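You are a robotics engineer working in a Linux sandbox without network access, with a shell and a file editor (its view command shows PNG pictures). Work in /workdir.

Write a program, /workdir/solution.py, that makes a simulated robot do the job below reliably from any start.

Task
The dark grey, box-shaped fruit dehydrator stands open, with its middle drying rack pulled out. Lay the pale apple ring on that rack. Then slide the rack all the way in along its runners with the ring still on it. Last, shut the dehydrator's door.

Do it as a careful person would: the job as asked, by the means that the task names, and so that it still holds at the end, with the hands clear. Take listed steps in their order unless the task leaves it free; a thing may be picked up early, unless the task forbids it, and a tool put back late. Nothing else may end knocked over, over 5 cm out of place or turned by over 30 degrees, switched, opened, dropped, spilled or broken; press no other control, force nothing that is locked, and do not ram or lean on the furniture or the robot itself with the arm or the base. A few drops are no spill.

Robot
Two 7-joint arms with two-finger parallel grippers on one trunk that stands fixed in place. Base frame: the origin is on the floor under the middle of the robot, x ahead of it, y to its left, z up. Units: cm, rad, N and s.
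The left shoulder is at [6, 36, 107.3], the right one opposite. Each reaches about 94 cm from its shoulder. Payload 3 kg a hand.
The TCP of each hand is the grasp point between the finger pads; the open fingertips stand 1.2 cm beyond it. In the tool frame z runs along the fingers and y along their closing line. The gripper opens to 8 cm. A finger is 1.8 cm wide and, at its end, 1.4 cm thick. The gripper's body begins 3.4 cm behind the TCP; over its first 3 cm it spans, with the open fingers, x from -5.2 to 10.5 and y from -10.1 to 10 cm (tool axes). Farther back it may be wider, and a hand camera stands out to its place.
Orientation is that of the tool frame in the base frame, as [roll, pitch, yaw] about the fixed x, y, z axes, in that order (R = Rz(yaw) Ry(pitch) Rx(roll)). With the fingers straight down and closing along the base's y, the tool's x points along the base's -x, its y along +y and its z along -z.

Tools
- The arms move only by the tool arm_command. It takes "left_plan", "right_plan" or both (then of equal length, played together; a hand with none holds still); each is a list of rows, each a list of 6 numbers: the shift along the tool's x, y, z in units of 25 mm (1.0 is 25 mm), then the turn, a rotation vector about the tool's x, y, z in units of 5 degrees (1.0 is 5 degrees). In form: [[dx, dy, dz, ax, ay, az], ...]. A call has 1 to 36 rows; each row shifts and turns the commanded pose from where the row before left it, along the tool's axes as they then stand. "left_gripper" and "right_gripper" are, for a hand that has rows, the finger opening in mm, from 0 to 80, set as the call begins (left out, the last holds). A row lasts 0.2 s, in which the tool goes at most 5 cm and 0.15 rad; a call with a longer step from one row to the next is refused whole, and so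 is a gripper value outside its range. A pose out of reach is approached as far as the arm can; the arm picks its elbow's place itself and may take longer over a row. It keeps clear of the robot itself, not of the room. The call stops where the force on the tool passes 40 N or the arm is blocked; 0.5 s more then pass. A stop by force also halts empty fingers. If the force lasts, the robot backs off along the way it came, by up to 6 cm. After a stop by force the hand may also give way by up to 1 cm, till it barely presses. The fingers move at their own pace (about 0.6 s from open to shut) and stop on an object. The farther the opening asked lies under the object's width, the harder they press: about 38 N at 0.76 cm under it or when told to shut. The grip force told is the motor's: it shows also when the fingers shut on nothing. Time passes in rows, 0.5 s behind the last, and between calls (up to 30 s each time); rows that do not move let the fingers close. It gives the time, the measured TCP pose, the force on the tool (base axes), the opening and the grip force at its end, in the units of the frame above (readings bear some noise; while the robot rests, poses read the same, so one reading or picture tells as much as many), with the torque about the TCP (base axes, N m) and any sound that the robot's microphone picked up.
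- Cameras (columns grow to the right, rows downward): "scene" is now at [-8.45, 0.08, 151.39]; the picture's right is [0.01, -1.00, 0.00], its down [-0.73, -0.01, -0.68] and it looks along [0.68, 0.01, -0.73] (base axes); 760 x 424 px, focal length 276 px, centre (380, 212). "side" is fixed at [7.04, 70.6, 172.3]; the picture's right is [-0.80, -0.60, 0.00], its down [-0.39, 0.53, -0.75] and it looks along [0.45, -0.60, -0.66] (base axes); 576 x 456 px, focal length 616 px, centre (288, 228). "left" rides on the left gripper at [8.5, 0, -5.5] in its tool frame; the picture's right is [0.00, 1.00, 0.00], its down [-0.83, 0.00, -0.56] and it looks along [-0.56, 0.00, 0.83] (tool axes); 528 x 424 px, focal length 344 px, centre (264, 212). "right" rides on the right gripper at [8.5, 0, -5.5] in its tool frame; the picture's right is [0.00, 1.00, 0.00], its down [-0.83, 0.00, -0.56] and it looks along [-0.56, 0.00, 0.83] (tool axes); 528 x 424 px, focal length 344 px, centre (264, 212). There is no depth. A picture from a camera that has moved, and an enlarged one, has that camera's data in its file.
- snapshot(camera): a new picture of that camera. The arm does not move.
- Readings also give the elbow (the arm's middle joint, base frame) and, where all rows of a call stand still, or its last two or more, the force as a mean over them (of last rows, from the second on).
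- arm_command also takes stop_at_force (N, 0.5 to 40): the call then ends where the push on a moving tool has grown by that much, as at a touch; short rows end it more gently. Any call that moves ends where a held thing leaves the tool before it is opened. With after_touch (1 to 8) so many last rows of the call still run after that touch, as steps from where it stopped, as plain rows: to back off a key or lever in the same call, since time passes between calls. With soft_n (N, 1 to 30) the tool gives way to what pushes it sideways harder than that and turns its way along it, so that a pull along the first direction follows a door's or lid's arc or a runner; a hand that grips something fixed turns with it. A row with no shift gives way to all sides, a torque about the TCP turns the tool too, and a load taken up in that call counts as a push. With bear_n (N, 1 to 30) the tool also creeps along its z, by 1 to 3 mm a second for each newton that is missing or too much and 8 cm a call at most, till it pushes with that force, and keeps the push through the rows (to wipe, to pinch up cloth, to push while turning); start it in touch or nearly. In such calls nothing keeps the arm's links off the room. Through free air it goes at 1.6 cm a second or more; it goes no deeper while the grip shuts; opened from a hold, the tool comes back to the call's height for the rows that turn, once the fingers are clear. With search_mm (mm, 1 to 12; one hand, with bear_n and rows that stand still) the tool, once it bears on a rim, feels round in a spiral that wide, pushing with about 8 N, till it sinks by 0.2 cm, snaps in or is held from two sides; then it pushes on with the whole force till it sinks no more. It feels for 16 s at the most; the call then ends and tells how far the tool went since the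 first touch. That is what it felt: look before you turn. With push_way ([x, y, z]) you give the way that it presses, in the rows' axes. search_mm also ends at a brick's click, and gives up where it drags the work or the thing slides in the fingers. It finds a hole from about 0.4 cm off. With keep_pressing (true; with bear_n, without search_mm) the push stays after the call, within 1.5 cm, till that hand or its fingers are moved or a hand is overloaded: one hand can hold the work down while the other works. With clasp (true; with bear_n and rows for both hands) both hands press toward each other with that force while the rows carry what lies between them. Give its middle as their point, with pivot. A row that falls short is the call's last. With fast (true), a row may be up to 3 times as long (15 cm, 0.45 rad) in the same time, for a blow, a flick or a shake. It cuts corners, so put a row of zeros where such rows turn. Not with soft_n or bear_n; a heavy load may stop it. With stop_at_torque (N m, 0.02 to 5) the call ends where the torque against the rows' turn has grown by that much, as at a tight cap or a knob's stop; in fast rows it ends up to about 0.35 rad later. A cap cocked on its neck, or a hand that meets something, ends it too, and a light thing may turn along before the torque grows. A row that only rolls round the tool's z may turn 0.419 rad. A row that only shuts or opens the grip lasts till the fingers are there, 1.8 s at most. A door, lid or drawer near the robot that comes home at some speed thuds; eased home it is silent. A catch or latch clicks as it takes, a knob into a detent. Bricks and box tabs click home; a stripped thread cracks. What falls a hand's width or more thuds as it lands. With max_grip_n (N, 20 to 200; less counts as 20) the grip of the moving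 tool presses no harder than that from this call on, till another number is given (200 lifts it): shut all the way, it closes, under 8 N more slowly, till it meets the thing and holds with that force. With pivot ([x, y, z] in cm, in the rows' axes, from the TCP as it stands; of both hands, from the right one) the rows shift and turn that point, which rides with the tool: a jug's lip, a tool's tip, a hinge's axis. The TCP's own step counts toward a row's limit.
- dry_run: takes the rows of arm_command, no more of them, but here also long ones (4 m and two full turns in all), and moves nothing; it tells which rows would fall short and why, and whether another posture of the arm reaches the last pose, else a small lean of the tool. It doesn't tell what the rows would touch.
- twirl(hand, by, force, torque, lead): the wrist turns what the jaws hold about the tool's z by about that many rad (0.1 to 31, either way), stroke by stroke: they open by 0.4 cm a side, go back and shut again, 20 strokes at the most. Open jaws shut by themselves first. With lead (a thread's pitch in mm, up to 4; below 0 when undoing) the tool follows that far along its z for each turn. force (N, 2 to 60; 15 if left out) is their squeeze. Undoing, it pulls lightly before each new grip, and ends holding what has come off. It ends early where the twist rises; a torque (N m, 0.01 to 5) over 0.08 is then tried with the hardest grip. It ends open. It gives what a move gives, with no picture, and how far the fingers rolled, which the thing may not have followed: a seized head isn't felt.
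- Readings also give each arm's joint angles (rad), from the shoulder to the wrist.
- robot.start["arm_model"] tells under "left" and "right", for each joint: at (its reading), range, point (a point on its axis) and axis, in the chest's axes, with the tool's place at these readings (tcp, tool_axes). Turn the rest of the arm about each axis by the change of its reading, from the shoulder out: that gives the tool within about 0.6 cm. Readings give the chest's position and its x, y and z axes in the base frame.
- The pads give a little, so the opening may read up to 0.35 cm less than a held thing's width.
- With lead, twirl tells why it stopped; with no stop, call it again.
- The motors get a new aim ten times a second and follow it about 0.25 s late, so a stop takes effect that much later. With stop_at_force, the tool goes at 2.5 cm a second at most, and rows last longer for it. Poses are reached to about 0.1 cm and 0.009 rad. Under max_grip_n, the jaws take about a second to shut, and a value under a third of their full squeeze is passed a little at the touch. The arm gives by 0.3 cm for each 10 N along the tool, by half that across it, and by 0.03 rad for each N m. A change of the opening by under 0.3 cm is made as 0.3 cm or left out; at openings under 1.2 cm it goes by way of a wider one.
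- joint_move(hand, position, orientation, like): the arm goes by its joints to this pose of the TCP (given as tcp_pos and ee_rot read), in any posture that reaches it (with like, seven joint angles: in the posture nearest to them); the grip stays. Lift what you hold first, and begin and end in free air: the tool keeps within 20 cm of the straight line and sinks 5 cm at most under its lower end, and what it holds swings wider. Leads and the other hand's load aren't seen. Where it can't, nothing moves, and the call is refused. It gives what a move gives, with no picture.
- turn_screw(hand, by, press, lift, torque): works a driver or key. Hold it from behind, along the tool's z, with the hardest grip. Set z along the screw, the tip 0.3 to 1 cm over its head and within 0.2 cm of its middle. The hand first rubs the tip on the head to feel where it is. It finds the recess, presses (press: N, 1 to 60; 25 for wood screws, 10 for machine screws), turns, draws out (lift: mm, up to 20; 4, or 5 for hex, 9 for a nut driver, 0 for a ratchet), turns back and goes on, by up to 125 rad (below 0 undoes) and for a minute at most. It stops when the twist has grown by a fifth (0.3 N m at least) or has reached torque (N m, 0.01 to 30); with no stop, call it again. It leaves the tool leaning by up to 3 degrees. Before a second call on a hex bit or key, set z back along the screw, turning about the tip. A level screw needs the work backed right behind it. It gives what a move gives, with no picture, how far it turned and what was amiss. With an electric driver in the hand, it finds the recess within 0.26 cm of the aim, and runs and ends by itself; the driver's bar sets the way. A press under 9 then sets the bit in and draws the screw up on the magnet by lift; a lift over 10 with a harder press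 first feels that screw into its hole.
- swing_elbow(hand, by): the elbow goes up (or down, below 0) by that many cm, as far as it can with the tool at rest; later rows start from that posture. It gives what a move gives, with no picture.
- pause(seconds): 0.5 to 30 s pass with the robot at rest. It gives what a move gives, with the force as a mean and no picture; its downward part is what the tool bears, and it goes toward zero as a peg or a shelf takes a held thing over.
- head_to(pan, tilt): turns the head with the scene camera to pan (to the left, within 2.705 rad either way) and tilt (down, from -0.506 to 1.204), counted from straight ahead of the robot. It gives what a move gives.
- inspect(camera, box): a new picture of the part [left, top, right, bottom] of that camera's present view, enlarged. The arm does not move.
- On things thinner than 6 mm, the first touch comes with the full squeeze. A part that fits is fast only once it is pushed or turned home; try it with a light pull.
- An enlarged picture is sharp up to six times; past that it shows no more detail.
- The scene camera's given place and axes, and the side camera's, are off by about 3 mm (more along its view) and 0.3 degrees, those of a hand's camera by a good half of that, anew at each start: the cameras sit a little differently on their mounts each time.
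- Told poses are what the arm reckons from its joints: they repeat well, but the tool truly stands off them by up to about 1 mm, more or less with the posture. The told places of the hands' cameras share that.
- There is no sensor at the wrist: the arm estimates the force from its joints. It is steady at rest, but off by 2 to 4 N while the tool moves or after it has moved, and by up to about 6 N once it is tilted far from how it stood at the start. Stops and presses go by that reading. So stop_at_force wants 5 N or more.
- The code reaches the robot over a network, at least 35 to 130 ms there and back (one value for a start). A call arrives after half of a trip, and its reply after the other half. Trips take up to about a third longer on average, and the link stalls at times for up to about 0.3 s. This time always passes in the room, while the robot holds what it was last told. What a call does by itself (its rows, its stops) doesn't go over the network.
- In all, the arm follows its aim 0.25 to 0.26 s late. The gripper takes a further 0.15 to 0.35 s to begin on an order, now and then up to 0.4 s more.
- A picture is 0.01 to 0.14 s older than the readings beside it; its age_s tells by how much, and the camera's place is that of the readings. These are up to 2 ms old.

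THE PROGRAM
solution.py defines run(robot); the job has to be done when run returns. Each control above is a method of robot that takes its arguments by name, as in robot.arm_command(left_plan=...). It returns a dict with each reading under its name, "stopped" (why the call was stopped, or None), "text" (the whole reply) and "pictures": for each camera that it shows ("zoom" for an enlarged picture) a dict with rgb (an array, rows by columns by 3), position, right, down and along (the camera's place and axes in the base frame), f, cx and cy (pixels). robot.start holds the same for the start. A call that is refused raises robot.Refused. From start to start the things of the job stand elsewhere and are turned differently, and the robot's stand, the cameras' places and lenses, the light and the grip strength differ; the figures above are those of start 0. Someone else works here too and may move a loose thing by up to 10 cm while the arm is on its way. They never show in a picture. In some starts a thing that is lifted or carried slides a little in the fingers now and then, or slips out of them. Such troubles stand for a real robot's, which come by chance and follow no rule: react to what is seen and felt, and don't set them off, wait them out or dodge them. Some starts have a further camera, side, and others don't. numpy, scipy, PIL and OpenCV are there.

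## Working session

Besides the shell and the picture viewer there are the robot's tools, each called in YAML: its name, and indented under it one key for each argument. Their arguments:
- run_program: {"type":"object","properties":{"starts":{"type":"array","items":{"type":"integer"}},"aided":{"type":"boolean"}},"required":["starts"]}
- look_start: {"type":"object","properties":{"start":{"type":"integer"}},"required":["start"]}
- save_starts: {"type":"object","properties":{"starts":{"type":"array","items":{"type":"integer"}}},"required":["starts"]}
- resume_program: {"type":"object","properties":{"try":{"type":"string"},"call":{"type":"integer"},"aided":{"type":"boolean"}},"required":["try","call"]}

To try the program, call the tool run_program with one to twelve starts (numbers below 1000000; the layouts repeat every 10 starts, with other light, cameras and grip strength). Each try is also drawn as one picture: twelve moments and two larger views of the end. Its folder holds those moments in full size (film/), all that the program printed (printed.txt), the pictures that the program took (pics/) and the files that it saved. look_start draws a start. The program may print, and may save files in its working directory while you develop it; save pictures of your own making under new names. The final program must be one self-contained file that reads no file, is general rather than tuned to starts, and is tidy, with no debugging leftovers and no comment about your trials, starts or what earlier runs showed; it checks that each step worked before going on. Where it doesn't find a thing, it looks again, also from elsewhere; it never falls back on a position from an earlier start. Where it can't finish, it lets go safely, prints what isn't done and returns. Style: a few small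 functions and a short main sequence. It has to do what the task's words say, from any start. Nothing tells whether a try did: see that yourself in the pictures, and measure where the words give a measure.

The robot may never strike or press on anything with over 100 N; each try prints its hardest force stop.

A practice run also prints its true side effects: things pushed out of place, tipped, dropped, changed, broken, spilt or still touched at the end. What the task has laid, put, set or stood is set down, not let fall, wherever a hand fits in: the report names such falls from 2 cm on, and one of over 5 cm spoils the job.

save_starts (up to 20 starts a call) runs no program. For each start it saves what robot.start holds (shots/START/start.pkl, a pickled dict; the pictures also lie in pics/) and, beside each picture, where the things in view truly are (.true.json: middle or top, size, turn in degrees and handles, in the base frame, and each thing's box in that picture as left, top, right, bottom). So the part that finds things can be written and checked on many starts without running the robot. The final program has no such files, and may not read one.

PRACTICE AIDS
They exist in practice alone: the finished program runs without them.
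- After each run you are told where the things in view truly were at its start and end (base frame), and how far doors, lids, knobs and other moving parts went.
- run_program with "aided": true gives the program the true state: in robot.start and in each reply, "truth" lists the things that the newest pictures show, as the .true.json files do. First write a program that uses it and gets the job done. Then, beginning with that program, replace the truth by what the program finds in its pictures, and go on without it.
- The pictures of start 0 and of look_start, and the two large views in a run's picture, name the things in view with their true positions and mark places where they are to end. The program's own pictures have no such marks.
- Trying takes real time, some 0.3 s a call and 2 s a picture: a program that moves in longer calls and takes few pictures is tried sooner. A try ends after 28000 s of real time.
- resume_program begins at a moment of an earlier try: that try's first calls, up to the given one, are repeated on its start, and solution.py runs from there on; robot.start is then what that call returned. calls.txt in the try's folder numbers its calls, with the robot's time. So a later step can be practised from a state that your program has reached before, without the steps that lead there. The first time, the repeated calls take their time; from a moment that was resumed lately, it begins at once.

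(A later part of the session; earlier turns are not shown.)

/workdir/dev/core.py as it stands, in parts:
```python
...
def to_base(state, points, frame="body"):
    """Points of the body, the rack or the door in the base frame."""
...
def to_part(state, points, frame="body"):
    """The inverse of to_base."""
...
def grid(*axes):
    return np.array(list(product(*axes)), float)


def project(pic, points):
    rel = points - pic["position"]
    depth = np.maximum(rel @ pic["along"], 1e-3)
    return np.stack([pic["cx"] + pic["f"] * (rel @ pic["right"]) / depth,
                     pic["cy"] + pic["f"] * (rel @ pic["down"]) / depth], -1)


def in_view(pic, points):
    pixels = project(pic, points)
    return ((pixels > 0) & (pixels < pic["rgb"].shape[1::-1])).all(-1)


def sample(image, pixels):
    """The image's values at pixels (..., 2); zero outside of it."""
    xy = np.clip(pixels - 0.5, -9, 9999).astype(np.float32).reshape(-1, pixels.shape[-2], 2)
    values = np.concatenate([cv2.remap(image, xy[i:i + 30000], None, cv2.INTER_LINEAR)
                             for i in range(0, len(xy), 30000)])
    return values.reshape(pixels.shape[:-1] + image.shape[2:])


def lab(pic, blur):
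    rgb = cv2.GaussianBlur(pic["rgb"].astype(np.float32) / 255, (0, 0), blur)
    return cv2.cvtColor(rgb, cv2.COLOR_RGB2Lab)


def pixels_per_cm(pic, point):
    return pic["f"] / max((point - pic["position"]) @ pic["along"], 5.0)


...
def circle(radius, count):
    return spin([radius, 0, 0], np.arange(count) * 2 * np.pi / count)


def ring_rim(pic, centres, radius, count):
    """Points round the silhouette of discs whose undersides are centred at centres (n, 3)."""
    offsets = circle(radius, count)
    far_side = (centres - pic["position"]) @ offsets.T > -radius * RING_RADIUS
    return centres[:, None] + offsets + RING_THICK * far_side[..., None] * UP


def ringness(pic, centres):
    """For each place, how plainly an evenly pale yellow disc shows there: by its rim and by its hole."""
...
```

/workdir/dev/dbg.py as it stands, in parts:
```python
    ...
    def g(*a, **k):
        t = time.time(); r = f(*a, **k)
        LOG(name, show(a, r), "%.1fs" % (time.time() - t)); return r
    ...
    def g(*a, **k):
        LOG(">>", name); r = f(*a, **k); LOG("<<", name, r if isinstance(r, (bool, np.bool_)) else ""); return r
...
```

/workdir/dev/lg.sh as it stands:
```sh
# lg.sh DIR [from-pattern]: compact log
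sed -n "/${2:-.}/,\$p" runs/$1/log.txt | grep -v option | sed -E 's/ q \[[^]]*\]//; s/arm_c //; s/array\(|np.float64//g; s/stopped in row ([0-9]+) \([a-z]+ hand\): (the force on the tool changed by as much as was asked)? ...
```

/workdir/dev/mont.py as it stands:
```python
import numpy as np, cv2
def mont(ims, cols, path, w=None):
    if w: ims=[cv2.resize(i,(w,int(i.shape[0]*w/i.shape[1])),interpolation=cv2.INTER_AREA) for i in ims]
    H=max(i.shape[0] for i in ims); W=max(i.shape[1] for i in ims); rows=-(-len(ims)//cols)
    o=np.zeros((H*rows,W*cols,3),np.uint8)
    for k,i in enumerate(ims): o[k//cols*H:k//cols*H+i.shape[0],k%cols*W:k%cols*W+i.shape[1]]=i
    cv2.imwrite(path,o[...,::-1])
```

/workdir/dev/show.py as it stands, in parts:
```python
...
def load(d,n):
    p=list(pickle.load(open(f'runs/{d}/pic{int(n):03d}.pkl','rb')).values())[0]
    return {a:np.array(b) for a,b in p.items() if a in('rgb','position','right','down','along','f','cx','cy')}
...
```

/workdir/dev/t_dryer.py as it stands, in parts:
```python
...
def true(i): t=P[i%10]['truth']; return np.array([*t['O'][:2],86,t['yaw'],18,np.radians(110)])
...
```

```bash
cd /workdir && grep -c thud runs/010_start*/log.txt; tail -n 32 runs/010_start21/log.txt | cut -c1-200; echo ------; W=140 sh dev/lg.sh 010_start25 'close_in'
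```

```text
runs/010_start20/log.txt:1
runs/010_start21/log.txt:0
runs/010_start22/log.txt:1
runs/010_start23/log.txt:0
runs/010_start24/log.txt:0
runs/010_start25/log.txt:0
runs/010_start26/log.txt:0
runs/010_start27/log.txt:0
runs/010_start28/log.txt:1
runs/010_start29/log.txt:1
  #21 t58 arm_c l 12 [ 69.97  26.53 120.64] q [ 0.65  0.1  -0.39  1.74 -0.58  1.09  1.32] F [-0.3  0.8 -0.1] gap 6.3 gf 18.3 
  #22 t63 arm_c l 17 [ 69.99 -14.84 120.72] q [ 0.71  0.56 -0.01  1.15 -0.3   0.85  0.52] F [-2.  -1.2  0.9] gap 6.22 gf 17.5 
  #23 t65 arm_c l 5 [ 62.79 -21.51 117.67] q [ 0.89  0.54 -0.08  1.23 -0.36  0.84  0.69] F [1.  0.7 2.9] gap 6.22 gf 18.4 
  #24 t67 arm_c l 7 [ 63.7  -21.52 100.33] q [ 0.78  0.95  0.05  0.81 -0.12  1.23  0.52] F [-0.7 -2.   1.9] gap 6.22 gf 18.1 
  #25 t70 arm_c l 14 [ 63.8  -21.57  97.79] q [ 0.78  0.95  0.05  0.88 -0.12  1.16  0.52] F [-0.3 -0.2  2.1] gap 6.22 gf 18.6 stopped in row 11 (left hand): the force on the tool changed by as much as
<< carry_ring True
  #26 t72 arm_c l 6 [ 63.7  -21.58  97.77] q [ 0.78  0.95  0.05  0.89 -0.12  1.16  0.53] F [0.3 0.3 1.5] gap 8.0 gf 0.0 
  #27 t74 arm_c l 8 [ 62.46 -21.17 107.56] q [ 0.79  0.89  0.05  0.75 -0.12  1.36  0.52] F [ 0.8 -0.7 -0.3] gap 8.0 gf 0.0 
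  #28 snapshot {'camera': 'left'}
on_rack 4.696910531614508
>> survey
   option left 1.9805803217631708 [ 0.   -2.93  1.39 -3.42]
  #29 t82 arm_c l 28 [ 32.02  49.97 130.35] q [ 0.35 -0.89 -0.43  2.12 -0.34  1.85 -0.03] F [-1.   0.2  0.5] gap 8.0 gf 0.1 
   option left 7.53580677489218 [ 0.01 -2.45  4.58 -3.18 -0.3 ]
   option right 0.1393930084923998 [-0.23 -0.01 -0.04  0.05  0.02]
  #30 t87 arm_c r 8 [ 44.1  -29.98 129.7 ] q [ 0.02 -0.64  0.1   2.14  0.04  1.44  0.07] F [-2.2  0.1  0.7] gap 8.0 gf 0.0 
  #31 snapshot {'camera': 'right'}
fit_dryer (array([ 73.98, -24.75,  85.65,   0.3 ,  18.12, 109.77]), np.float64(0.43)) 3.0s
<< survey 
>> push_rack
   option right 0.1311643267396529 [ 0.   -0.19 -0.67  0.43]
  #32 t91 arm_c r 9 [ 31.88 -49.98 129.97] q [-0.09 -0.79 -0.22  2.15 -0.16  1.76 -0.28] F [0.4 0.4 0.4] gap 8.0 gf 0.1 
   option left 22.64260255577708 [-0.38 -0.06  0.98  1.23]
   option right 22.555397992603115 [1.16 0.   0.79 1.07]
  #33 t98 joint r 0 [ 31.88 -50.03 129.95] q [ 0.7  -1.05 -0.54  2.11 -0.5   1.96  0.21] F [-0.8  1.   0.2] gap 8.0 gf 0.1 
   option left 1069.7807654505123 [0.   0.12 0.49 1.19]
   option right 1043.292331689737 [0.   0.05 0.47 0.72]
   option left 22.223574346737887 [-0.38 -0.11  0.99  1.2 ]
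   option right 19.70042338912725 [0.48 0.   0.78 1.08]
  #34 t108 joint r 0 [ 31.86 -50.02 129.96] q [ 0.65 -1.03 -0.53  2.12 -0.48  1.94  0.18] F [-0.7  0.4 -0.7] gap 8.0 gf 0.1 
   option left 1069.8017507448096 [0.   0.12 0.49 1.19]
   option right 1070.5402026106067 [0.   0.28 0.87 1.  ]
------
>> close_in
 #14 t57 l 15 [ 62.65 40.41 111.08] F [-0.5 -0.1 0.1] gap 8.02 gf 0.1 
 #15 snapshot left
find_ring ([61.82, 41.13, 87.12]), [ 3.23, 31.2 , 1.18])) 1.3s
 #16 t64 l 6 [61.79 41.11 96.33] F [-0.2 0.2 -1.1] gap 8.02 gf 0.0 
 #17 snapshot left
find_ring ([61.83, 40.94, 87.17]), [ 3.25, 31.01, 1.24])) 1.5s
 #18 t68 l 3 [61.85 40.94 90.41] F [ 1.1 -0.2 -0.2] gap 8.02 gf 0.1 
 #19 snapshot left
find_ring ([61.75, 41.12, 87.39]), [ 3.16, 31.18, 1.45])) 0.9s
<< close_in 
>> grip_ring
 #20 t69 l 1 [61.75 41.18 90.4 ] F [ 1.6 -0.8 -1.2] gap 8.02 gf 0.0 
 #21 t72 l 11 [61.79 41.07 88.57] F [ 1.7 0.7 -0.6] gap 8.02 gf 0.0 STOP9 ; the commanded pose now lies on the row's line, as far along as t
 #22 t72 l 1 [61.78 41.07 88.68] F [ 1.7 0.9 -0.8] gap 8.02 gf 0.0 
 #23 t76 l 6 [61.78 41.08 88.69] F [ 1.6 1. -0.7] gap 5.97 gf 16.4 
<< grip_ring True
>> carry_ring
 #24 t76 l 2 [61.74 41.17 92.59] F [ 0.5 1.3 -2.1] gap 5.97 gf 16.7 
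 #25 t80 l 12 [ 56.8 40.63 121.64] F [-0.4 0.3 -0.4] gap 5.93 gf 20.4 
 #26 t82 l 11 [ 56.82 19.94 121.72] F [ 0.7 -1.1 -1.4] gap 5.93 gf 20.4 
 #27 t84 l 5 [ 47.37 12.52 118.72] F [ 1.1 1.3 -1. ] gap 5.93 gf 20.6 
 #28 t86 l 8 [ 48.36 12.43 100.48] F [-0.5 0.4 -0.2] gap 5.93 gf 20.0 
 #29 t89 l 14 [48.32 12.36 97.64] F [-0.3 -1. 0.3] gap 5.93 gf 20.7 STOP12 ; the commanded pose now lies on the row's line, as far along as 
<< carry_ring True
 #30 t91 l 6 [48.32 12.36 97.64] F [-0.3 -0.9 0. ] gap 8.02 gf 0.0 
 #31 t94 l 8 [ 48.33 12.46 107.62] F [ 1.8 -1.4 -1.7] gap 8.02 gf 0.0 
 #32 snapshot left
on_rack 1.684812644578005
find_ring None 1.9s
 #33 t99 l 16 [ 31.96 49.97 129.93] F [ 0.2 0.2 -1.8] gap 8.02 gf 0.1 
 #34 t104 l 8 [ 44.7 67.88 126. ] F [ 0.1 -0.7 -2.7] gap 8.02 gf 0.1 
 #35 snapshot left
find_ring None 1.1s
 #36 t108 l 9 [ 32.07 50. 129.77] F [ 0.2 -0.3 0.7] gap 8.02 gf 0.0 
 #37 t113 l 14 [ 34.35 10.04 123.95] F [-0.6 1.4 -1.6] gap 8.02 gf 0.1 
 #38 snapshot left
find_ring None 1.6s
 #39 t119 l 15 [ 32.13 49.98 129.94] F [ 0.3 0.5 -1.5] gap 8.02 gf 0.0 
 #40 t123 r 10 [ 46.34 -26.05 123.93] F [0.7 2.3 0.1] gap 8.02 gf 0.1 
 #41 snapshot right
find_ring None 1.5s
 #42 t128 r 11 [ 31.88 -50.04 130.05] F [ 0.8 -0.4 0.2] gap 8.02 gf 0.0 
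 #43 t133 l 10 [ 58.35 42.1 125.87] F [-1.5 0.3 -1.5] gap 8.02 gf 0.0 
 #44 snapshot left
find_ring None 2.0s
 #45 t137 l 10 [ 31.93 49.93 130. ] F [ 0.5 -0.6 -1.2] gap 8.02 gf 0.1 
 #46 head_to {'pan': 0.505937332817544, 'tilt': 0.7}
 #47 snapshot scene
find_ring ([49.5 , 11.72, 96.34]), [-8.99, 1.74, 10.4 ])) 0.7s
>> close_in
 #48 t149 l 19 [ 49.46 11.72 111.2 ] F [ 0.6 0.8 -0.1] gap 8.02 gf 0.0 
 #49 snapshot left
find_ring None 1.0s
<< close_in 
 #50 snapshot left
find_ring None 0.5s
 #51 t155 l 17 [ 31.75 49.93 129.69] F [ 0.2 -0.2 0.1] gap 8.02 gf 0.0 
 #52 t159 l 6 [ 46.59 48.08 123.99] F [ 0. 0.5 -0.8] gap 8.02 gf 0.2 
 #53 snapshot left
find_ring None 1.6s
 #54 t162 l 6 [ 31.98 50.05 129.99] F [ 0.2 -0.7 -0.4] gap 8.02 gf 0.0 
 #55 t166 l 8 [ 44.65 67.87 125.98] F [-0.5 -0.5 -1.3] gap 8.02 gf 0.1 
 #56 snapshot left
find_ring None 0.9s
 #57 t170 l 9 [ 31.99 49.97 129.97] F [-0.5 0.2 0.2] gap 8.02 gf 0.0 
 #58 t175 l 14 [ 34.49 10.08 124.03] F [-0.3 0.8 -1.4] gap 8.02 gf 0.1 
 #59 snapshot left
find_ring None 0.7s
 #60 t180 l 15 [ 31.93 50.05 129.94] F [-0.8 0.4 -1.6] gap 8.02 gf 0.0 
 #61 t186 r 10 [ 46.3 -26.18 124.06] F [ 1.5 -0.1 -0.5] gap 8.02 gf 0.1 
 #62 snapshot right
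find_ring None 0.6s
 #63 t191 r 11 [ 32.2 -49.96 129.97] F [ 0.2 -1.2 -0.9] gap 8.02 gf 0.0 
 #64 t195 l 10 [ 58.4 42.07 125.76] F [-1.5 1. -1.5] gap 8.02 gf 0.1 
 #65 snapshot left
find_ring None 0.6s
 #66 t199 l 10 [ 31.91 50.02 129.87] F [ 0.6 -0.3 -0.4] gap 8.02 gf 0.0 
```

```bash
cd /workdir && cat dev/show.py && python3 dev/show.py runs/010_start25 32 49 38 19
```

```text
import sys,pickle,numpy as np
sys.path.insert(0,'dev')
from mont import mont
def load(d,n):
    p=list(pickle.load(open(f'runs/{d}/pic{int(n):03d}.pkl','rb')).values())[0]
    return {a:np.array(b) for a,b in p.items() if a in('rgb','position','right','down','along','f','cx','cy')}
if __name__=='__main__':
    ims=[load(sys.argv[1],n)['rgb'] for n in sys.argv[2:]]
    mont(ims,min(len(ims),3),'pics/m.png',400)Traceback (most recent call last):
  File "/workdir/dev/show.py", line 8, in <module>
    ims=[load(sys.argv[1],n)['rgb'] for n in sys.argv[2:]]
         ~~~~^^^^^^^^^^^^^^^
  File "/workdir/dev/show.py", line 5, in load
    p=list(pickle.load(open(f'runs/{d}/pic{int(n):03d}.pkl','rb')).values())[0]
                       ~~~~^^^^^^^^^^^^^^^^^^^^^^^^^^^^^^^^^^^^^^
FileNotFoundError: [Errno 2] No such file or directory: 'runs/runs/010_start25/pic032.pkl'
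```

View /workdir/pics/m.png

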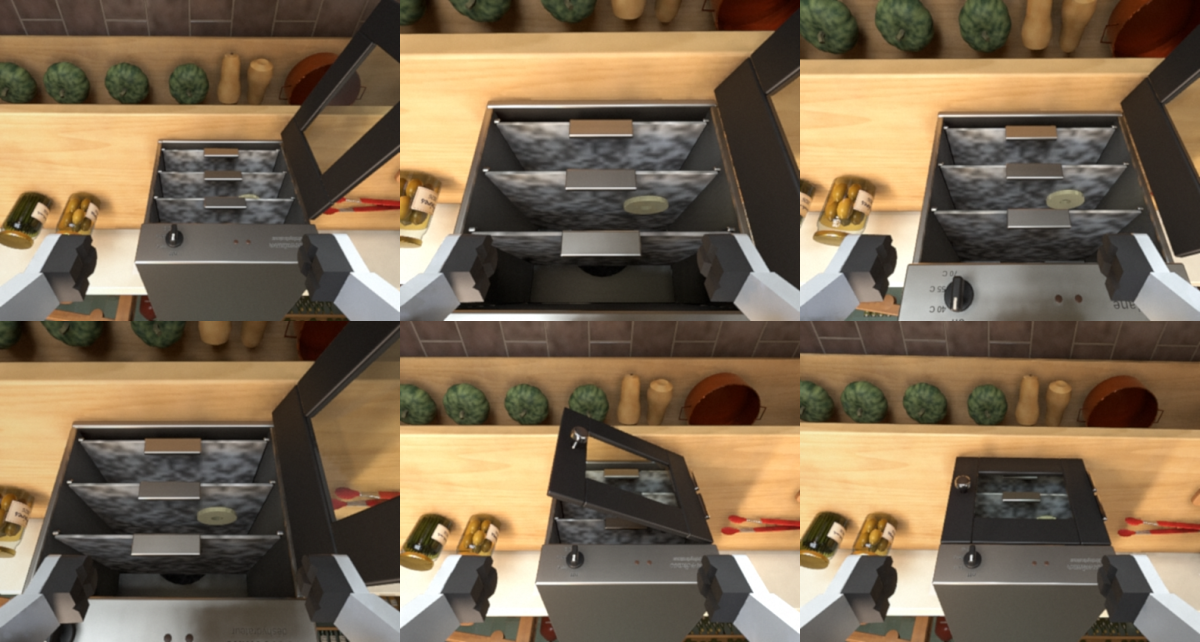

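```bash
cd /workdir && python3 dev/show.py 010_start25 32 49 38 19 47 17
```

```text
(no output)
```

View /workdir/pics/m.png

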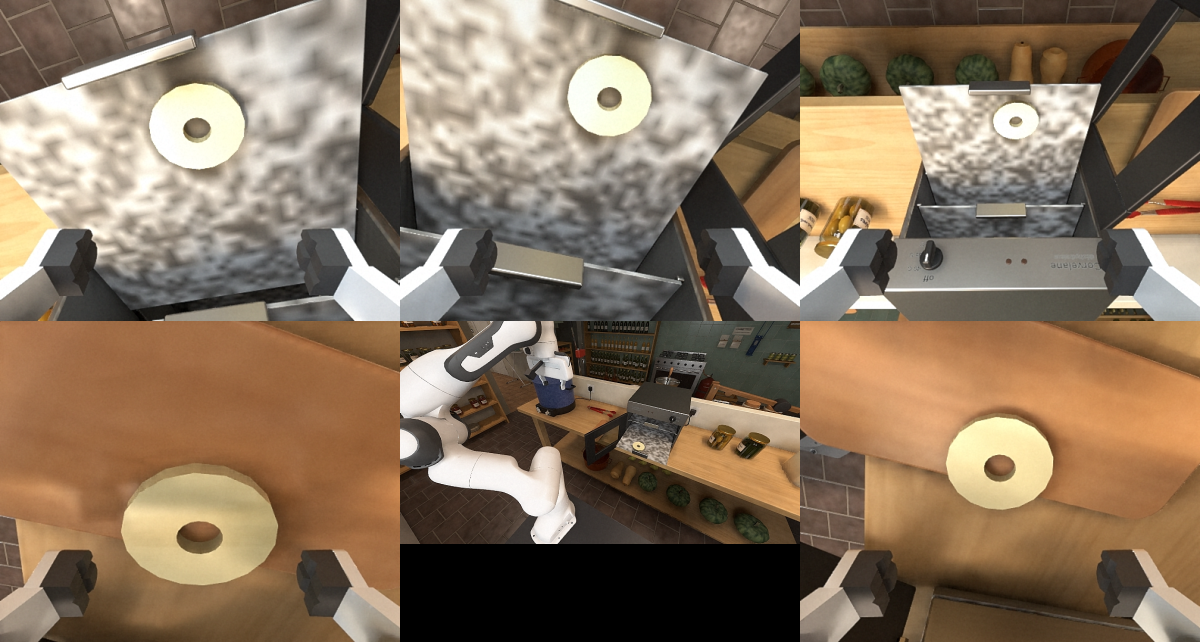

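```bash
cd /workdir && cat > /tmp/c.py <<'EOF'
import sys,numpy as np,json,glob
sys.path.insert(0,'dev'); import core as C; from show import load
np.set_printoptions(suppress=True,precision=1,linewidth=200)
for n in (32,49,38,47):
    p=load('010_start25',n); c=np.array([48.5,12.3,96.4])
    col=C.lab(p,0.8)
    cs=c+C.grid(np.arange(-1,1.1,.25),np.arange(-1,1.1,.25),[0])
    f=C.sample(col,C.project(p,(cs[:,None]+[0,0,.7]+np.r_[C.circle(2.6,12),C.circle(1.7,6)])))
    i=f.std(1).sum(1).argmin(); print(n,cs[i],f[i].mean(0),f[i].std(0), C.sample(p['rgb'].astype(np.float32),C.project(p,(cs[i]+[0,0,.7]+C.circle(2.2,12))[None])).mean(1), C.ringness(p,cs).max(1))
for f in glob.glob('shots/5/pics/*true.json'):
    t=json.load(open(f)); 
    for o in (t if isinstance(t,list) else t.get('things',t)):
        if 'board' in str(o): print(f,o)
EOF
python3 /tmp/c.py; W=140 sh dev/lg.sh 010_start25 | head -24
```

```text
32 [48.2 12.8 96.4] [99.1 -3.7 10.7] [0.3 1.8 5.3] [[254.6 254.5 232.1]] [1.7 6. ]
49 [48.5 12.6 96.4] [98.8 -5.1 12.6] [0.4 1.8 5.3] [[252.3 254.6 228.1]] [2.1 6.4]
38 [48.5 11.8 96.4] [99.6 -0.9  2.5] [0.2 0.8 2.3] [[254.4 254.5 249.6]] [0. 0.]
47 [48.8 11.6 96.4] [86.8  0.  30.7] [1.4 0.7 0.6] [[237.8 212.9 154.5]] [ 9.  16.7]
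shots/5/pics/000_side.true.json {'name': 'apple ring board', 'centre': [62.0, 44.1, 86.7], 'size': [25.0, 10.0, 1.4], 'yaw': 180.0, 'tilt': 0, 'foot_top_z': [86.0, 87.4], 'box': [31, 325, 166, 436]}
shots/5/pics/000_scene.true.json {'name': 'apple ring board', 'centre': [62.0, 44.1, 86.7], 'size': [25.0, 10.0, 1.4], 'yaw': 180.0, 'tilt': 0, 'foot_top_z': [86.0, 87.4], 'box': [361, 196, 409, 249]}
shots/5/pics/000_right.true.json {'name': 'apple ring board', 'centre': [62.0, 44.1, 86.7], 'size': [25.0, 10.0, 1.4], 'yaw': 180.0, 'tilt': 0, 'foot_top_z': [86.0, 87.4]}
shots/5/pics/000_left.true.json {'name': 'apple ring board', 'centre': [62.0, 44.1, 86.7], 'size': [25.0, 10.0, 1.4], 'yaw': 180.0, 'tilt': 0, 'foot_top_z': [86.0, 87.4], 'box': [290, 124, 376, 272]}
 #1 t2 l 7 [ 31.99 50.04 129.95] F [ 1.8 -0.5 -1.4] gap 8.02 gf 0.1 
 #2 t7 r 18 [ 32.01 -49.88 130.11] F [0.6 0.6 0.4] gap 8.02 gf 0.1 
 #3 head_to {'pan': 0.0, 'tilt': 0.7}
 #4 snapshot scene
fit_dryer ([ 65.72, 8.7 , 77.91, -0.76, 18.22, 109.95]), (0.25)) 3.8s
fit_dryer ([ 58.38, 9.45, 86.14, -0.51, 18.21, 110.06]), (0.46)) 3.4s
fit_dryer ([ 58.36, 9.44, 86.14, -0.48, 18.21, 110.09]), (0.46)) 2.7s
fit_dryer ([ 58.37, 9.45, 86.14, -0.5 , 18.21, 110.09]), (0.46)) 3.1s
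fit_dryer ([ 58.24, 9.44, 86.15, -0.62, 18.1 , 109.99]), (0.46)) 3.1s
>> survey
 #5 t19 l 16 [ 28.39 4.74 130.3 ] F [ 0.1 0.9 -1.5] gap 8.02 gf 0.1 
 #6 snapshot left
fit_dryer ([ 58.49, 9.94, 85.94, -0.19, 18.18, 109.47]), (0.47)) 2.5s
<< survey 
 #7 t24 l 16 [ 32.13 50.09 130.01] F [-1. -0.8 -0.1] gap 8.02 gf 0.0 
 #8 head_to {'pan': 0.505937332817544, 'tilt': 0.7}
 #9 snapshot scene
find_ring None 1.3s
 #10 t31 l 6 [ 46.56 47.97 124.05] F [0.5 1.5 0.1] gap 8.02 gf 0.2 
 #11 snapshot left
find_ring ([62.72, 40.61, 85.94]), [ 4.13, 30.68, 0. ])) 1.8s
 #12 t34 l 6 [ 31.98 50.02 130. ] F [ 1. 1.1 -0.1] gap 8.02 gf 0.0 
 #13 t45 joint l 0 [ 32.03 50.05 130.01] F [-0.5 0.6 -0.6] gap 8.02 gf 0.0 
>> close_in
```

```bash
cd /workdir && cat dev/t_ring2.py; ls runs/010_start20; W=120 sh dev/lg.sh 010_start24 | grep -v fit_dryer | sed -n 8,175p | cut -c1-100
```

```text
import pickle,sys,numpy as np,glob,json
sys.path.insert(0,'dev'); import core as C
np.set_printoptions(suppress=True,linewidth=220,precision=1)
def conv(p): return {a:np.array(b) for a,b in p.items() if a in('rgb','position','right','down','along','f','cx','cy')}
S=[]
for i in range(10):
    P=pickle.load(open(f'runs/003_start{i}/pics.pkl','rb')); t=P['truth']; d=np.array([*t['O'][:2],86,t['yaw'],18,np.radians(110)])
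    for k in ('wide','ringfar','ringabove','front'): S.append((f'{k}{i}',conv(P[k]),d,np.array(t['ring'])))
    for j in (i,i+10):
        st=pickle.load(open(f'shots/{j}/start.pkl','rb'))
        for k in ('scene','left'): S.append((f's{k}{j}',conv(st['pictures'][k]),d,np.array(t['ring'])))
d=np.array([58.66,-4.89,85.74,0,0,1.92])
for n in (49,52,54,56,65):
    S.append((f'in{n}',conv(list(pickle.load(open(f'runs/006_start0/pic{n:03d}.pkl','rb')).values())[0]),d,np.array([65.8,-2.5,96.7])))
def ringness(pic,colour,centres,w,floor):
    def at(points): return C.sample(colour,C.project(pic,points))
    tops=centres[:,None]+C.RING_THICK*C.UP
    flesh=at(tops+np.r_[C.circle(2.6,12),C.circle(1.7,6)]); mean=flesh.mean(1,keepdims=True); out=[]
    R=at(C.ring_rim(pic,centres,4.0,16))-mean; H=at(tops+C.circle(.35,4))-mean
    light,red,yellow=mean[:,0].T
    pale=(light>25)&(yellow>.1*light)&(yellow<.55*light)&(red<.3*yellow)
    for w_,fl in zip(w,floor):
        W=np.array([w_,1,1],np.float32)
        un=np.linalg.norm((flesh-mean)*W,axis=2).mean(1); rim=np.sort(np.linalg.norm(R*W,axis=2))[:,3]; hole=np.linalg.norm(H*W,axis=2).max(1)
        out.append(pale*np.minimum(rim,1.5*hole)/(un+fl(light)+1e-6))
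    return np.array(out).T
V=[(1,lambda L:2),(.5,lambda L:2),(.5,lambda L:L/50),(.3,lambda L:L/60)]
res=[]
for name,pic,dryer,ring in S:
    g=C.grid; places=[g(np.arange(-14,36,.4),np.arange(-75,76,.4),[0,1.4]),g(np.arange(-dryer[4],30-dryer[4],.4),np.arange(-14,14.1,.4),[10.4]),g(np.arange(0,34,.4),np.arange(-15,15.1,.4),[31])]
    c=C.to_base(dryer,np.concatenate(places)); px=C.project(pic,c); ok=((px>0)&(px<pic['rgb'].shape[1::-1])).all(1); c=c[ok]; px=px[ok]
    col=C.lab(pic,.8); s=np.concatenate([ringness(pic,col,c[i:i+20000],*zip(*V)) for i in range(0,len(c),20000)])
    u=C.project(pic,ring[None])[0]; near=np.linalg.norm(px-u,axis=1)<3*C.pixels_per_cm(pic,ring)
    T=s[near].max(0) if near.any() else np.zeros(len(V)); Fa=s[~near].max(0); res.append((name,T,Fa))
T=np.array([r[1] for r in res]); Fa=np.array([r[2] for r in res])
print('false max',Fa.max(0),'p90',np.percentile(Fa,90,axis=0))
for n,t,f in res:
    if 1.2<t[0]<5.5 : print(n,t,f)
for k in range(len(V)): print(k,[(res[i][0],round(float(Fa[i,k]),1)) for i in np.argsort(-Fa[:,k])[:4]])
calls.txt
film
film.png
log.txt
pic004.pkl
pic006.pkl
pic009.pkl
pic011.pkl
pic013.pkl
pic015.pkl
pic028.pkl
pic031.pkl
pic040.pkl
pic048.pkl
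pic057.pkl
pics
printed.txt
solution.py
<< survey 
 #7 t22 r 14 [ 32.14 -49.96 129.98] F [-0.5 -0.9 -0.4] gap 7.99 gf 0.1 
 #8 head_to {'pan': 0.2930182113222203, 'tilt': 0.7}
 #9 snapshot scene
find_ring ([62.22, 42.41, 87.16]), [ 3.49, 47.15, 1.4 ])) 0.6s
>> close_in
 #10 t37 l 15 [ 61.74 41.93 110.94] F [ 0.3 -1.2 0. ] gap 7.99 gf 0.1 
 #11 snapshot left
find_ring ([61.98, 43.07, 87.41]), [ 3.25, 47.81, 1.65])) 3.1s
 #12 t44 l 6 [61.76 42.98 96.65] F [ 0.6 -0.4 -0.8] gap 7.99 gf 0.1 
 #13 snapshot left
find_ring ([62.01, 43.02, 87.48]), [ 3.29, 47.76, 1.73])) 2.7s
 #14 t48 l 3 [62.1 43.01 90.69] F [ 0.7 -2.2 2.3] gap 7.99 gf 0.1 
 #15 snapshot left
find_ring None 2.2s
<< close_in 
 #16 t51 l 8 [ 61.82 42.78 100.61] F [-0.1 -1.3 -1.9] gap 7.99 gf 0.0 
 #17 snapshot left
find_ring ([62. , 43.03, 87.44]), [ 3.27, 47.77, 1.68])) 2.2s
 #18 t57 l 15 [ 32.18 50.15 130.12] F [ 0.2 -1.5 0.1] gap 7.99 gf 0.0 
>> close_in
 #19 t70 l 15 [ 61.34 42.66 110.86] F [-0.2 -0.6 -0.3] gap 7.99 gf 0.0 
 #20 snapshot left
find_ring ([61.99, 43.07, 87.43]), [ 3.27, 47.81, 1.67])) 2.2s
 #21 t77 l 6 [61.88 43.02 96.6 ] F [ 0.2 -1.2 0.8] gap 7.99 gf 0.1 
 #22 snapshot left
find_ring ([61.97, 43.01, 87.47]), [ 3.24, 47.75, 1.71])) 3.1s
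 #23 t81 l 3 [62.01 42.94 90.79] F [-0.1 -2.2 0.4] gap 7.99 gf 0.1 
 #24 snapshot left
find_ring None 2.1s
<< close_in 
 #25 t84 l 8 [ 61.74 42.86 100.71] F [ 1.1 -2.3 -1.2] gap 7.99 gf 0.1 
 #26 snapshot left
find_ring ([61.97, 43.03, 87.45]), [ 3.24, 47.77, 1.69])) 2.7s
 #27 t89 l 15 [ 32.03 49.98 130.04] F [ 3.3 -1.5 -2. ] gap 7.99 gf 0.0 
>> close_in
 #28 t101 l 15 [ 61.62 42.63 111.09] F [-0.3 -1.1 0.1] gap 7.99 gf 0.1 
 #29 snapshot left
find_ring ([61.91, 43.07, 87.3 ]), [ 3.18, 47.81, 1.55])) 0.5s
 #30 t108 l 6 [61.66 42.9 96.5 ] F [-0.8 -1.8 -0.4] gap 7.99 gf 0.0 
 #31 snapshot left
find_ring ([61.99, 43. , 87.51]), [ 3.27, 47.74, 1.75])) 1.6s
 #32 t112 l 3 [62.02 43.09 90.72] F [ 1.3 -2.6 0.4] gap 7.99 gf 0.0 
 #33 snapshot left
find_ring None 0.9s
<< close_in 
 #34 t115 l 8 [ 61.86 42.94 100.66] F [ 0.7 -1.7 -0.9] gap 7.99 gf 0.0 
 #35 snapshot left
find_ring ([62.05, 43.01, 87.44]), [ 3.32, 47.76, 1.69])) 2.0s
 #36 t120 l 15 [ 32.05 49.81 130.01] F [ 0.6 -1.4 -0.2] gap 7.99 gf 0.1 
>> close_in
 #37 t133 l 15 [ 61.57 42.69 110.77] F [ 0. -1.9 -0.7] gap 7.99 gf 0.0 
 #38 snapshot left
find_ring ([62. , 43.03, 87.44]), [ 3.27, 47.77, 1.69])) 0.7s
 #39 t140 l 6 [61.84 42.89 96.67] F [ 1.6 -0.9 1.1] gap 7.99 gf 0.0 
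 #40 snapshot left
find_ring ([62.01, 43.01, 87.49]), [ 3.28, 47.75, 1.74])) 0.6s
 #41 t144 l 3 [62.04 43.05 90.84] F [ 0.9 -1.8 0.4] gap 7.99 gf 0.1 
 #42 snapshot left
find_ring None 1.7s
<< close_in 
 #43 t147 l 8 [ 61.9 42.95 100.74] F [ 0.6 -2.9 -1.3] gap 7.99 gf 0.1 
 #44 snapshot left
find_ring ([62.02, 43.01, 87.46]), [ 3.29, 47.75, 1.7 ])) 1.8s
 #45 t152 l 15 [ 32.06 50.17 130.01] F [ 0.7 -1.6 0.2] gap 7.99 gf 0.1 
>> close_in
 #46 t164 l 15 [ 61.27 42.53 110.95] F [ 0.1 -1.7 -0.4] gap 7.99 gf 0.0 
 #47 snapshot left
find_ring ([62. , 43.03, 87.29]), [ 3.27, 47.78, 1.53])) 0.9s
 #48 t171 l 6 [61.77 42.86 96.4 ] F [-0.6 -0.5 1.1] gap 7.99 gf 0.1 
 #49 snapshot left
find_ring None 0.6s
<< close_in 
 #50 t174 l 8 [ 61.47 42.65 106.4 ] F [ 0.9 -1.2 -0.4] gap 7.99 gf 0.1 
 #51 snapshot left
find_ring ([62.01, 43.05, 87.43]), [ 3.28, 47.79, 1.68])) 0.6s
 #52 t179 l 14 [ 31.95 49.85 129.96] F [ 0.9 -1.4 -0.3] gap 7.99 gf 0.0 
>> close_in
 #53 t191 l 15 [ 61.59 42.69 111.07] F [ 1.2 -3.7 -0.5] gap 7.99 gf 0.0 
 #54 snapshot left
find_ring ([61.97, 43.06, 87.39]), [ 3.24, 47.8 , 1.64])) 1.0s
 #55 t198 l 6 [61.73 42.86 96.61] F [-0.3 -1.8 0.5] gap 7.99 gf 0.0 
 #56 snapshot left
find_ring ([62. , 43.01, 87.47]), [ 3.27, 47.75, 1.71])) 0.9s
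 #57 t202 l 3 [61.99 43. 90.75] F [-0.1 -2.7 0.7] gap 7.99 gf 0.0 
 #58 snapshot left
find_ring None 0.8s
<< close_in 
 #59 t205 l 8 [ 61.88 42.94 100.71] F [ 1.5 -1.6 -0.8] gap 7.99 gf 0.0 
 #60 snapshot left
find_ring ([62.02, 43.04, 87.44]), [ 3.29, 47.78, 1.68])) 0.6s
 #61 t210 l 15 [ 31.93 50.04 129.85] F [ 1.6 -1.2 -0.2] gap 7.99 gf 0.0 
>> close_in
 #62 t222 l 15 [ 61.46 42.69 110.87] F [ 0.4 -1. 0.8] gap 7.99 gf 0.0 
 #63 snapshot left
find_ring ([62.03, 43. , 87.35]), [ 3.3 , 47.74, 1.6 ])) 0.7s
 #64 t229 l 6 [61.84 42.88 96.59] F [ 0.4 -1.7 1. ] gap 7.99 gf 0.0 
 #65 snapshot left
find_ring None 0.6s
<< close_in 
 #66 t232 l 8 [ 61.75 42.82 106.55] F [ 0.8 -2.4 -1. ] gap 7.99 gf 0.1 
 #67 snapshot left
find_ring ([61.97, 43.05, 87.42]), [ 3.24, 47.79, 1.67])) 0.6s
 #68 t237 l 14 [ 31.95 50.16 130.08] F [ 0.8 -1.9 -0.6] gap 7.99 gf 0.0 
>> close_in
 #69 t249 l 15 [ 61.4 42.58 110.88] F [ 1. -1.8 0.1] gap 7.99 gf 0.0 
 #70 snapshot left
find_ring ([62.02, 43.04, 87.35]), [ 3.29, 47.79, 1.59])) 0.6s
 #71 t256 l 6 [61.88 42.91 96.49] F [ 0.4 -0.8 -0.2] gap 7.99 gf 0.1 
 #72 snapshot left
find_ring ([62.02, 43.02, 87.48]), [ 3.29, 47.76, 1.72])) 0.6s
 #73 t259 l 3 [62.01 42.99 90.73] F [ 0.6 -1. 0.5] gap 7.99 gf 0.0 
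 #74 snapshot left
find_ring ([62.01, 42.97, 87.55]), [ 3.28, 47.71, 1.8 ])) 0.6s
<< close_in 
>> grip_ring
 #75 t261 l 1 [62.02 42.99 90.6 ] F [-0.6 -1.4 1.1] gap 7.99 gf 0.1 
 #76 t264 l 11 [62.04 43.01 88.64] F [ 0.7 -1.1 -0.1] gap 7.99 gf 0.2 STOP10 ; the commanded pose no
 #77 t264 l 1 [62.07 43.02 88.75] F [ 1.4 -2.2 -0.1] gap 7.99 gf 0.0 
 #78 t267 l 6 [62.07 43.02 88.74] F [ 1.5 -2.2 -0.1] gap 6.22 gf 17.7 
<< grip_ring True
>> carry_ring
 #79 t268 l 2 [61.96 42.96 92.7 ] F [-0.3 -1.5 -1.5] gap 6.22 gf 17.6 
 #80 t271 l 12 [ 55.48 42.96 120.74] F [-0.1 -1.7 0.4] gap 6.22 gf 18.1 
 #81 t275 l 16 [ 55.78 5.18 120.81] F [ 0.6 -1.8 -0.7] gap 6.22 gf 17.9 
 #82 t277 l 5 [ 47.61 -3.02 117.78] F [ 1.3 -0.5 0.2] gap 6.22 gf 17.7 
 #83 t279 l 7 [ 48.5 -3.03 100.31] F [ 0.9 -2.4 0.3] gap 6.22 gf 17.6 
 #84 t282 l 14 [48.67 -3.09 97.77] F [ 0.5 -0.5 2.8] gap 6.22 gf 18.0 STOP11 ; the commanded pose no
<< carry_ring True
 #85 t284 l 6 [48.67 -3.09 97.77] F [ 0.3 -0.8 2.5] gap 7.99 gf 0.0 
 #86 t286 l 8 [ 48.4 -2.99 107.72] F [ 0.5 -2.1 -1.5] gap 7.99 gf 0.0 
 #87 snapshot left
on_rack 6.593068562516055
>> survey
 #88 t292 l 21 [ 31.86 50.02 129.83] F [ 1.1 -2.6 1.2] gap 7.99 gf 0.0 
 #89 t298 r 14 [ 28.97 -9.89 129.76] F [ 1.1 -2.1 -0.4] gap 7.99 gf 0.0 
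 #90 snapshot right
<< survey 
>> push_rack
 #91 t303 r 15 [ 31.91 -49.97 129.92] F [ 0.3 -1.5 1.2] gap 7.99 gf 0.0 
 #92 t311 r 17 [ 37.58 -4.82 113.12] F [ 0.7 -3.6 -0.7] gap 0.0 gf 19.3 
 #93 t313 r 8 [37.64 -4.8 97.46] F [-0.4 -1.9 1.7] gap 0.0 gf 19.8 
 #94 t322 r 8 [57.57 -4.75 97.32] F [-0.3 -0.9 0.4] gap 0.0 gf 20.0 
 #95 t327 r 36 [58.9 -4.71 97.31] F [-0.5 -1.7 -0.1] gap 0.0 gf 19.8 STOP22 ; the commanded pose now
 #96 t329 r 6 [50.92 -4.84 97.35] F [ 1.6 -2.2 -0.7] gap 0.0 gf 19.3 
<< push_rack True
>> survey
 #97 t336 r 23 [ 32. -50. 129.94] F [-0.6 -1.8 0.8] gap 0.0 gf 19.9 
 #98 t342 r 14 [ 28.9 -10.06 129.5 ] F [-0.5 -2.8 1.1] gap 7.97 gf 0.0 
 #99 snapshot right
scan_joint [ 0. 109.83] 0.3s
<< survey 
on_rack 4.243014287787546
>> swing_door
 #100 t349 r 14 [ 31.97 -49.87 130.11] F [ 0.9 -2.5 -0.4] gap 7.97 gf 0.1 
 #101 t359 l 22 [ 38.29 23.13 117.83] F [-0.5 -1.8 0.8] gap 0.0 gf 0.1 
 #102 t361 l 7 [ 38.29 23.16 107.79] F [ 0.6 -2.1 0.8] gap 0.0 gf 0.1 
 #103 t377 l 20 [ 47.5 -10.89 107.72] F [-0.4 -2.7 0.2] gap 0.0 gf 0.1 
 #104 t378 l 4 [ 47.47 -10.84 113.78] F [ 0.2 -2.1 -1.5] gap 0.0 gf 0.0 
<< swing_door 
>> survey
 #105 t385 l 23 [ 32.11 50. 129.98] F [ 0.6 -1.7 -0.3] gap 0.0 gf 0.1 
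 #106 t391 r 14 [ 29.24 -10.26 129.79] F [-0.5 -1.3 0. ] gap 7.97 gf 0.0 
 #107 snapshot right
scan_joint [ 0.24 24.07] 0.4s
<< survey 
>> press_door
 #108 t398 r 14 [ 32.05 -49.83 129.97] F [-0.6 -1.6 0.7] gap 7.97 gf 0.1 
```

```bash
cd /workdir && python3 dev/show.py 010_start24 11 13 15 49 65 74
```

```text
(no output)
```

View /workdir/pics/m.png

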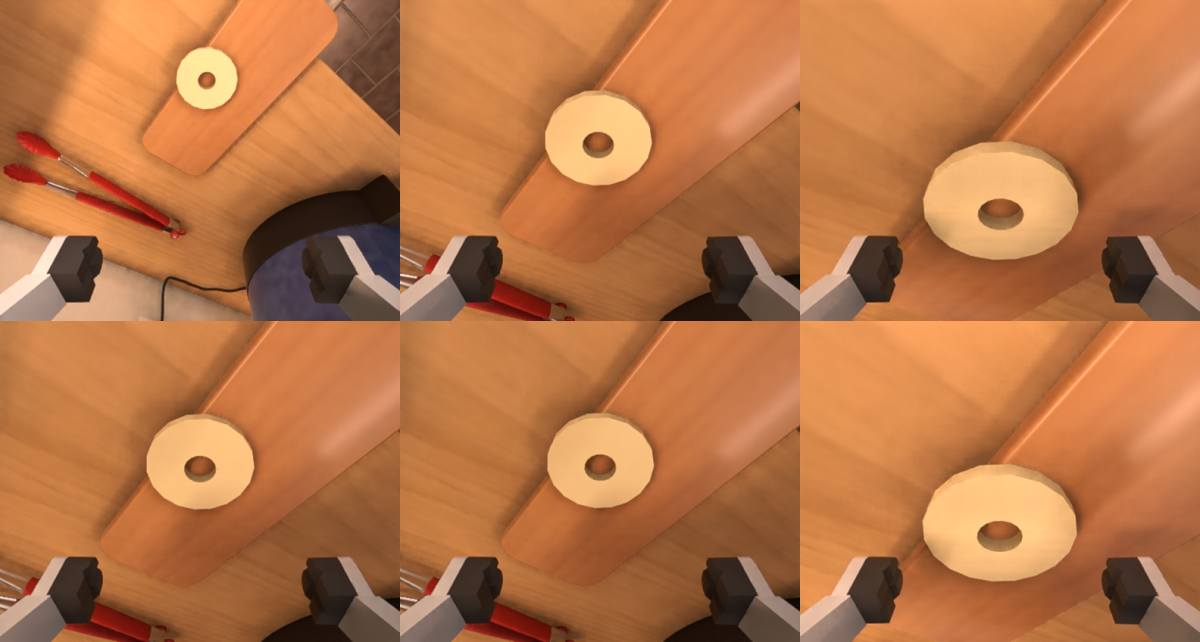

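```bash
cd /workdir && cat > dev/ringset.py <<'EOF'
import pickle,sys,re,glob,os,numpy as np
sys.path.insert(0,'dev'); import core as C
def conv(p): return {a:np.array(b) for a,b in p.items() if a in('rgb','position','right','down','along','f','cx','cy')}
num=lambda s:np.array([float(x) for x in re.findall(r'-?\d+\.?\d*',s)])
def build():
    S=[]
    for i in range(10):
        P=pickle.load(open(f'runs/003_start{i}/pics.pkl','rb')); t=P['truth']; d=np.array([*t['O'][:2],86,t['yaw'],18,np.radians(110)])
        for k in ('wide','ringfar','ringabove'): S.append((f'{k}{i}',conv(P[k]),d,[np.array(t['ring'])],'table'))
    for run in sorted(glob.glob('runs/009_*')+glob.glob('runs/01*_*')):
        if not os.path.exists(run+'/log.txt'): continue
        L=open(run+'/log.txt').read().splitlines(); d=None; phase='table'; known=[]; items=[]; insurvey=False; laid=None; last=None
        for l in L:
            if l.startswith('>> survey'): insurvey=True
            if l.startswith('<< survey'): insurvey=False
            if l.startswith('fit_dryer') and insurvey:
                d=num(l.split(']')[0])/[1,1,1,57.3,1,57.3]
                if items: items[-1][1]=d
            if l.startswith('find_ring (') : known.append(num(l.split(']')[0]))
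            if ' arm_c ' in l: last=num(l.split('[')[1].split(']')[0])
            if l.startswith('<< carry_ring True'): phase='rack'; known.append(np.r_[last[:2],96.4])
            if l.startswith('<< push_rack'): phase='in'
            if l.startswith('>> swing_door'): break
            m=re.match(r'\s+#(\d+) snapshot',l)
            if m and (d is not None or insurvey): items.append([int(m[1]),d,phase])
        tag=run[5:8]+'s'+run.split('start')[1]
        for n,dd,ph in items:
            if dd is None: continue
            S.append((f'{tag}#{n}',conv(list(pickle.load(open(f'{run}/pic{n:03d}.pkl','rb')).values())[0]),dd,known,ph))
    return S
if __name__=='__main__':
    S=build(); pickle.dump(S,open('/tmp/ringset.pkl','wb')); print(len(S))
EOF
python3 dev/ringset.py; cat > dev/t_ring3.py <<'EOF'
import pickle,sys,numpy as np
sys.path.insert(0,'dev'); import core as C
from multiprocessing import Pool
np.set_printoptions(suppress=True,linewidth=220,precision=1)
S=pickle.load(open('/tmp/ringset.pkl','rb'))
def feats(i):
    name,pic,dryer,known,ph=S[i]; g=C.grid
    if ph=='in': c=C.to_base(dryer,g(np.arange(5,26,.3),np.arange(-11,11.1,.3),[10.4]),'rack')
    else: c=C.to_base(dryer,np.concatenate([g(np.arange(-14,36,.4),np.arange(-75,76,.4),[0,1.4]),g(np.arange(2,28,.4)-dryer[4],np.arange(-14,14.1,.4),[10.4]),g(np.arange(0,34,.4),np.arange(-15,15.1,.4),[31])]))
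    c=c[C.in_view(pic,c)]; col=C.lab(pic,.8); tops=c[:,None]+.7*C.UP
    F,R,H=(C.sample(col,C.project(pic,p)) for p in (tops+np.r_[C.circle(2.6,12),C.circle(1.7,6)],C.ring_rim(pic,c,4.0,16),tops+C.circle(.35,4)))
    m=F.mean(1,keepdims=True); f,r,h=[np.linalg.norm((p-m)*[.5,1,1],axis=2) for p in (F,R,H)]
    den=f.mean(1)+m[:,0,0]/60+.2; rim=np.sort(r)[:,3]/den; hole=1.5*h.max(1)/den
    s=rim if ph=='in' else np.minimum(rim,hole); px=C.project(pic,c); near=np.zeros(len(c),bool)
    for k in known: near|=np.linalg.norm(px-C.project(pic,k[None])[0],axis=1)<2.5*C.pixels_per_cm(pic,k)
    out=[]
    for mask in (near,~near):
        if mask.any(): j=np.argmax(s*mask); out.append(np.r_[s[j],rim[j],hole[j],m[j,0],np.median(R[j],0),C.to_part(dryer,c[j])])
        else: out.append(np.zeros(12))
    return name,ph,out
if __name__=='__main__':
    res=Pool(2).map(feats,range(len(S))); pickle.dump(res,open('/tmp/res.pkl','wb'))
    T=np.array([r[2][0] for r in res if r[1]!='in' and r[2][0][0]>3]); print(len(T))
    for nm,v in (('L',T[:,3]),('b/L',T[:,5]/T[:,3]*100),('a/L',T[:,4]/T[:,3]*100),('a/b',T[:,4]/T[:,5]*100),('dL',T[:,3]-T[:,6]),('da',T[:,4]-T[:,7]),('db',T[:,5]-T[:,8]),('s',T[:,0])): print(nm,np.percentile(v,[0,2,10,50,90,98,100]))
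    print('false'); 
    for n,ph,o in sorted([r for r in res if r[1]!='in'],key=lambda r:-r[2][1][0])[:25]: print(n,ph,o[1])
EOF
OMP_NUM_THREADS=1 python3 dev/t_ring3.py
```

```text
276
224
L [55.2 60.6 72.8 83.9 94.5 98.9 99.7]
b/L [ 0.1 15.  29.2 39.7 47.3 51.3 51.5]
a/L [-11.9  -7.6  -4.8   1.1   6.6  17.5  18.5]
a/b [-57.4 -33.3 -20.4   2.7  15.3  34.1  36. ]
dL [ 9.5 13.4 26.6 32.1 36.4 39.  40.2]
da [-34.6 -28.7 -22.4 -16.2  -8.3  -3.1  -1.6]
db [-20.  -12.8  -7.2  -0.5   5.9  20.2  21. ]
s [ 3.   3.4  4.2  7.4 11.6 12.6 14.2]
false
009s14#105 table [ 3.1  3.9  3.1 22.9 34.8 25.7 33.8 10.2 22.7 25.6 53.8  1.4]
009s14#35 table [ 3.   4.3  3.  25.8 38.5 28.7 37.1 13.5 24.  25.6 53.4  1.4]
009s14#13 table [ 3.   3.   3.1 22.  34.9 25.6 32.5 12.8 26.1 25.6 53.   1.4]
009s17#17 table [ 3.   3.4  3.  30.3 41.  28.5 49.1 12.  26.6 26.4 50.6  1.4]
010s24#22 table [ 3.   3.   3.1 28.3 43.1 33.4 40.2 21.5 31.  26.  53.8  1.4]
009s14#72 table [ 2.9  3.   2.9 22.9 34.5 25.3 35.4 12.4 26.4 25.6 53.   1.4]
010s24#13 table [ 2.9  2.9  3.3 23.9 38.8 29.7 35.1 19.5 28.8 26.  53.8  1.4]
009s15#6 table [  2.9   2.9   3.9  22.8  -5.7  13.8  27.7   1.1  16.7 -11.6 -32.2   0. ]
010s20#13 table [ 2.9  2.9  3.4 22.1 34.6 23.9 34.7 12.5 22.  25.2 53.4  1.4]
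009s14#63 table [ 2.8  3.4  2.8 26.8 39.3 29.3 37.9 14.1 24.7 25.6 53.4  1.4]
009s14#119 table [ 2.8  4.2  2.8 24.4 36.7 27.1 35.3 11.2 23.8 25.6 53.8  1.4]
009s14#91 table [ 2.8  4.1  2.8 25.2 37.8 28.1 37.2 11.4 24.6 25.6 53.8  1.4]
010s24#72 table [ 2.8  2.9  2.8 25.8 40.4 31.1 33.5 19.7 27.4 26.4 53.4  1.4]
009s14#86 table [ 2.8  3.6  2.8 24.4 36.3 26.9 34.9 11.7 23.6 25.6 53.8  1.4]
009s14#100 table [ 2.8  2.9  2.8 27.5 37.7 28.5 41.4 14.3 29.  25.2 53.4  1.4]
010s24#56 table [ 2.8  2.8  3.  24.  38.5 29.4 29.4 16.5 25.6 26.4 53.8  1.4]
009s14#30 table [ 2.8  2.8  2.8 26.6 38.8 28.7 39.8 14.  28.4 25.6 53.4  1.4]
010s24#49 table [ 2.7  2.7  3.3 23.1 37.9 28.8 29.2 18.6 25.2 26.4 53.4  1.4]
010s24#87 rack [ 2.7  2.7  2.8  7.2  2.3  3.5 21.7  3.9  6.2 35.6 10.6  0. ]
009s14#49 table [ 2.7  3.4  2.7 25.  37.8 27.9 34.6 13.1 26.6 25.6 53.   1.4]
009s14#44 table [ 2.7  3.8  2.7 24.1 36.5 27.  36.4 11.9 27.3 25.6 53.8  1.4]
010s24#65 table [ 2.7  2.7  3.  21.4 36.3 27.3 29.3 16.5 25.8 26.  53.8  1.4]
010s22#6 table [  2.7   2.7   3.3  29.   -7.5  14.4  34.9   1.3  18.7 -12.  -32.2   0. ]
009s14#128 table [ 2.7  3.7  2.7 26.  38.3 28.4 37.3 12.5 27.3 28.4 55.4  0. ]
010s24#40 table [ 2.7  2.7  2.8 24.6 39.2 30.  31.5 16.7 26.  26.4 53.8  1.4]
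```

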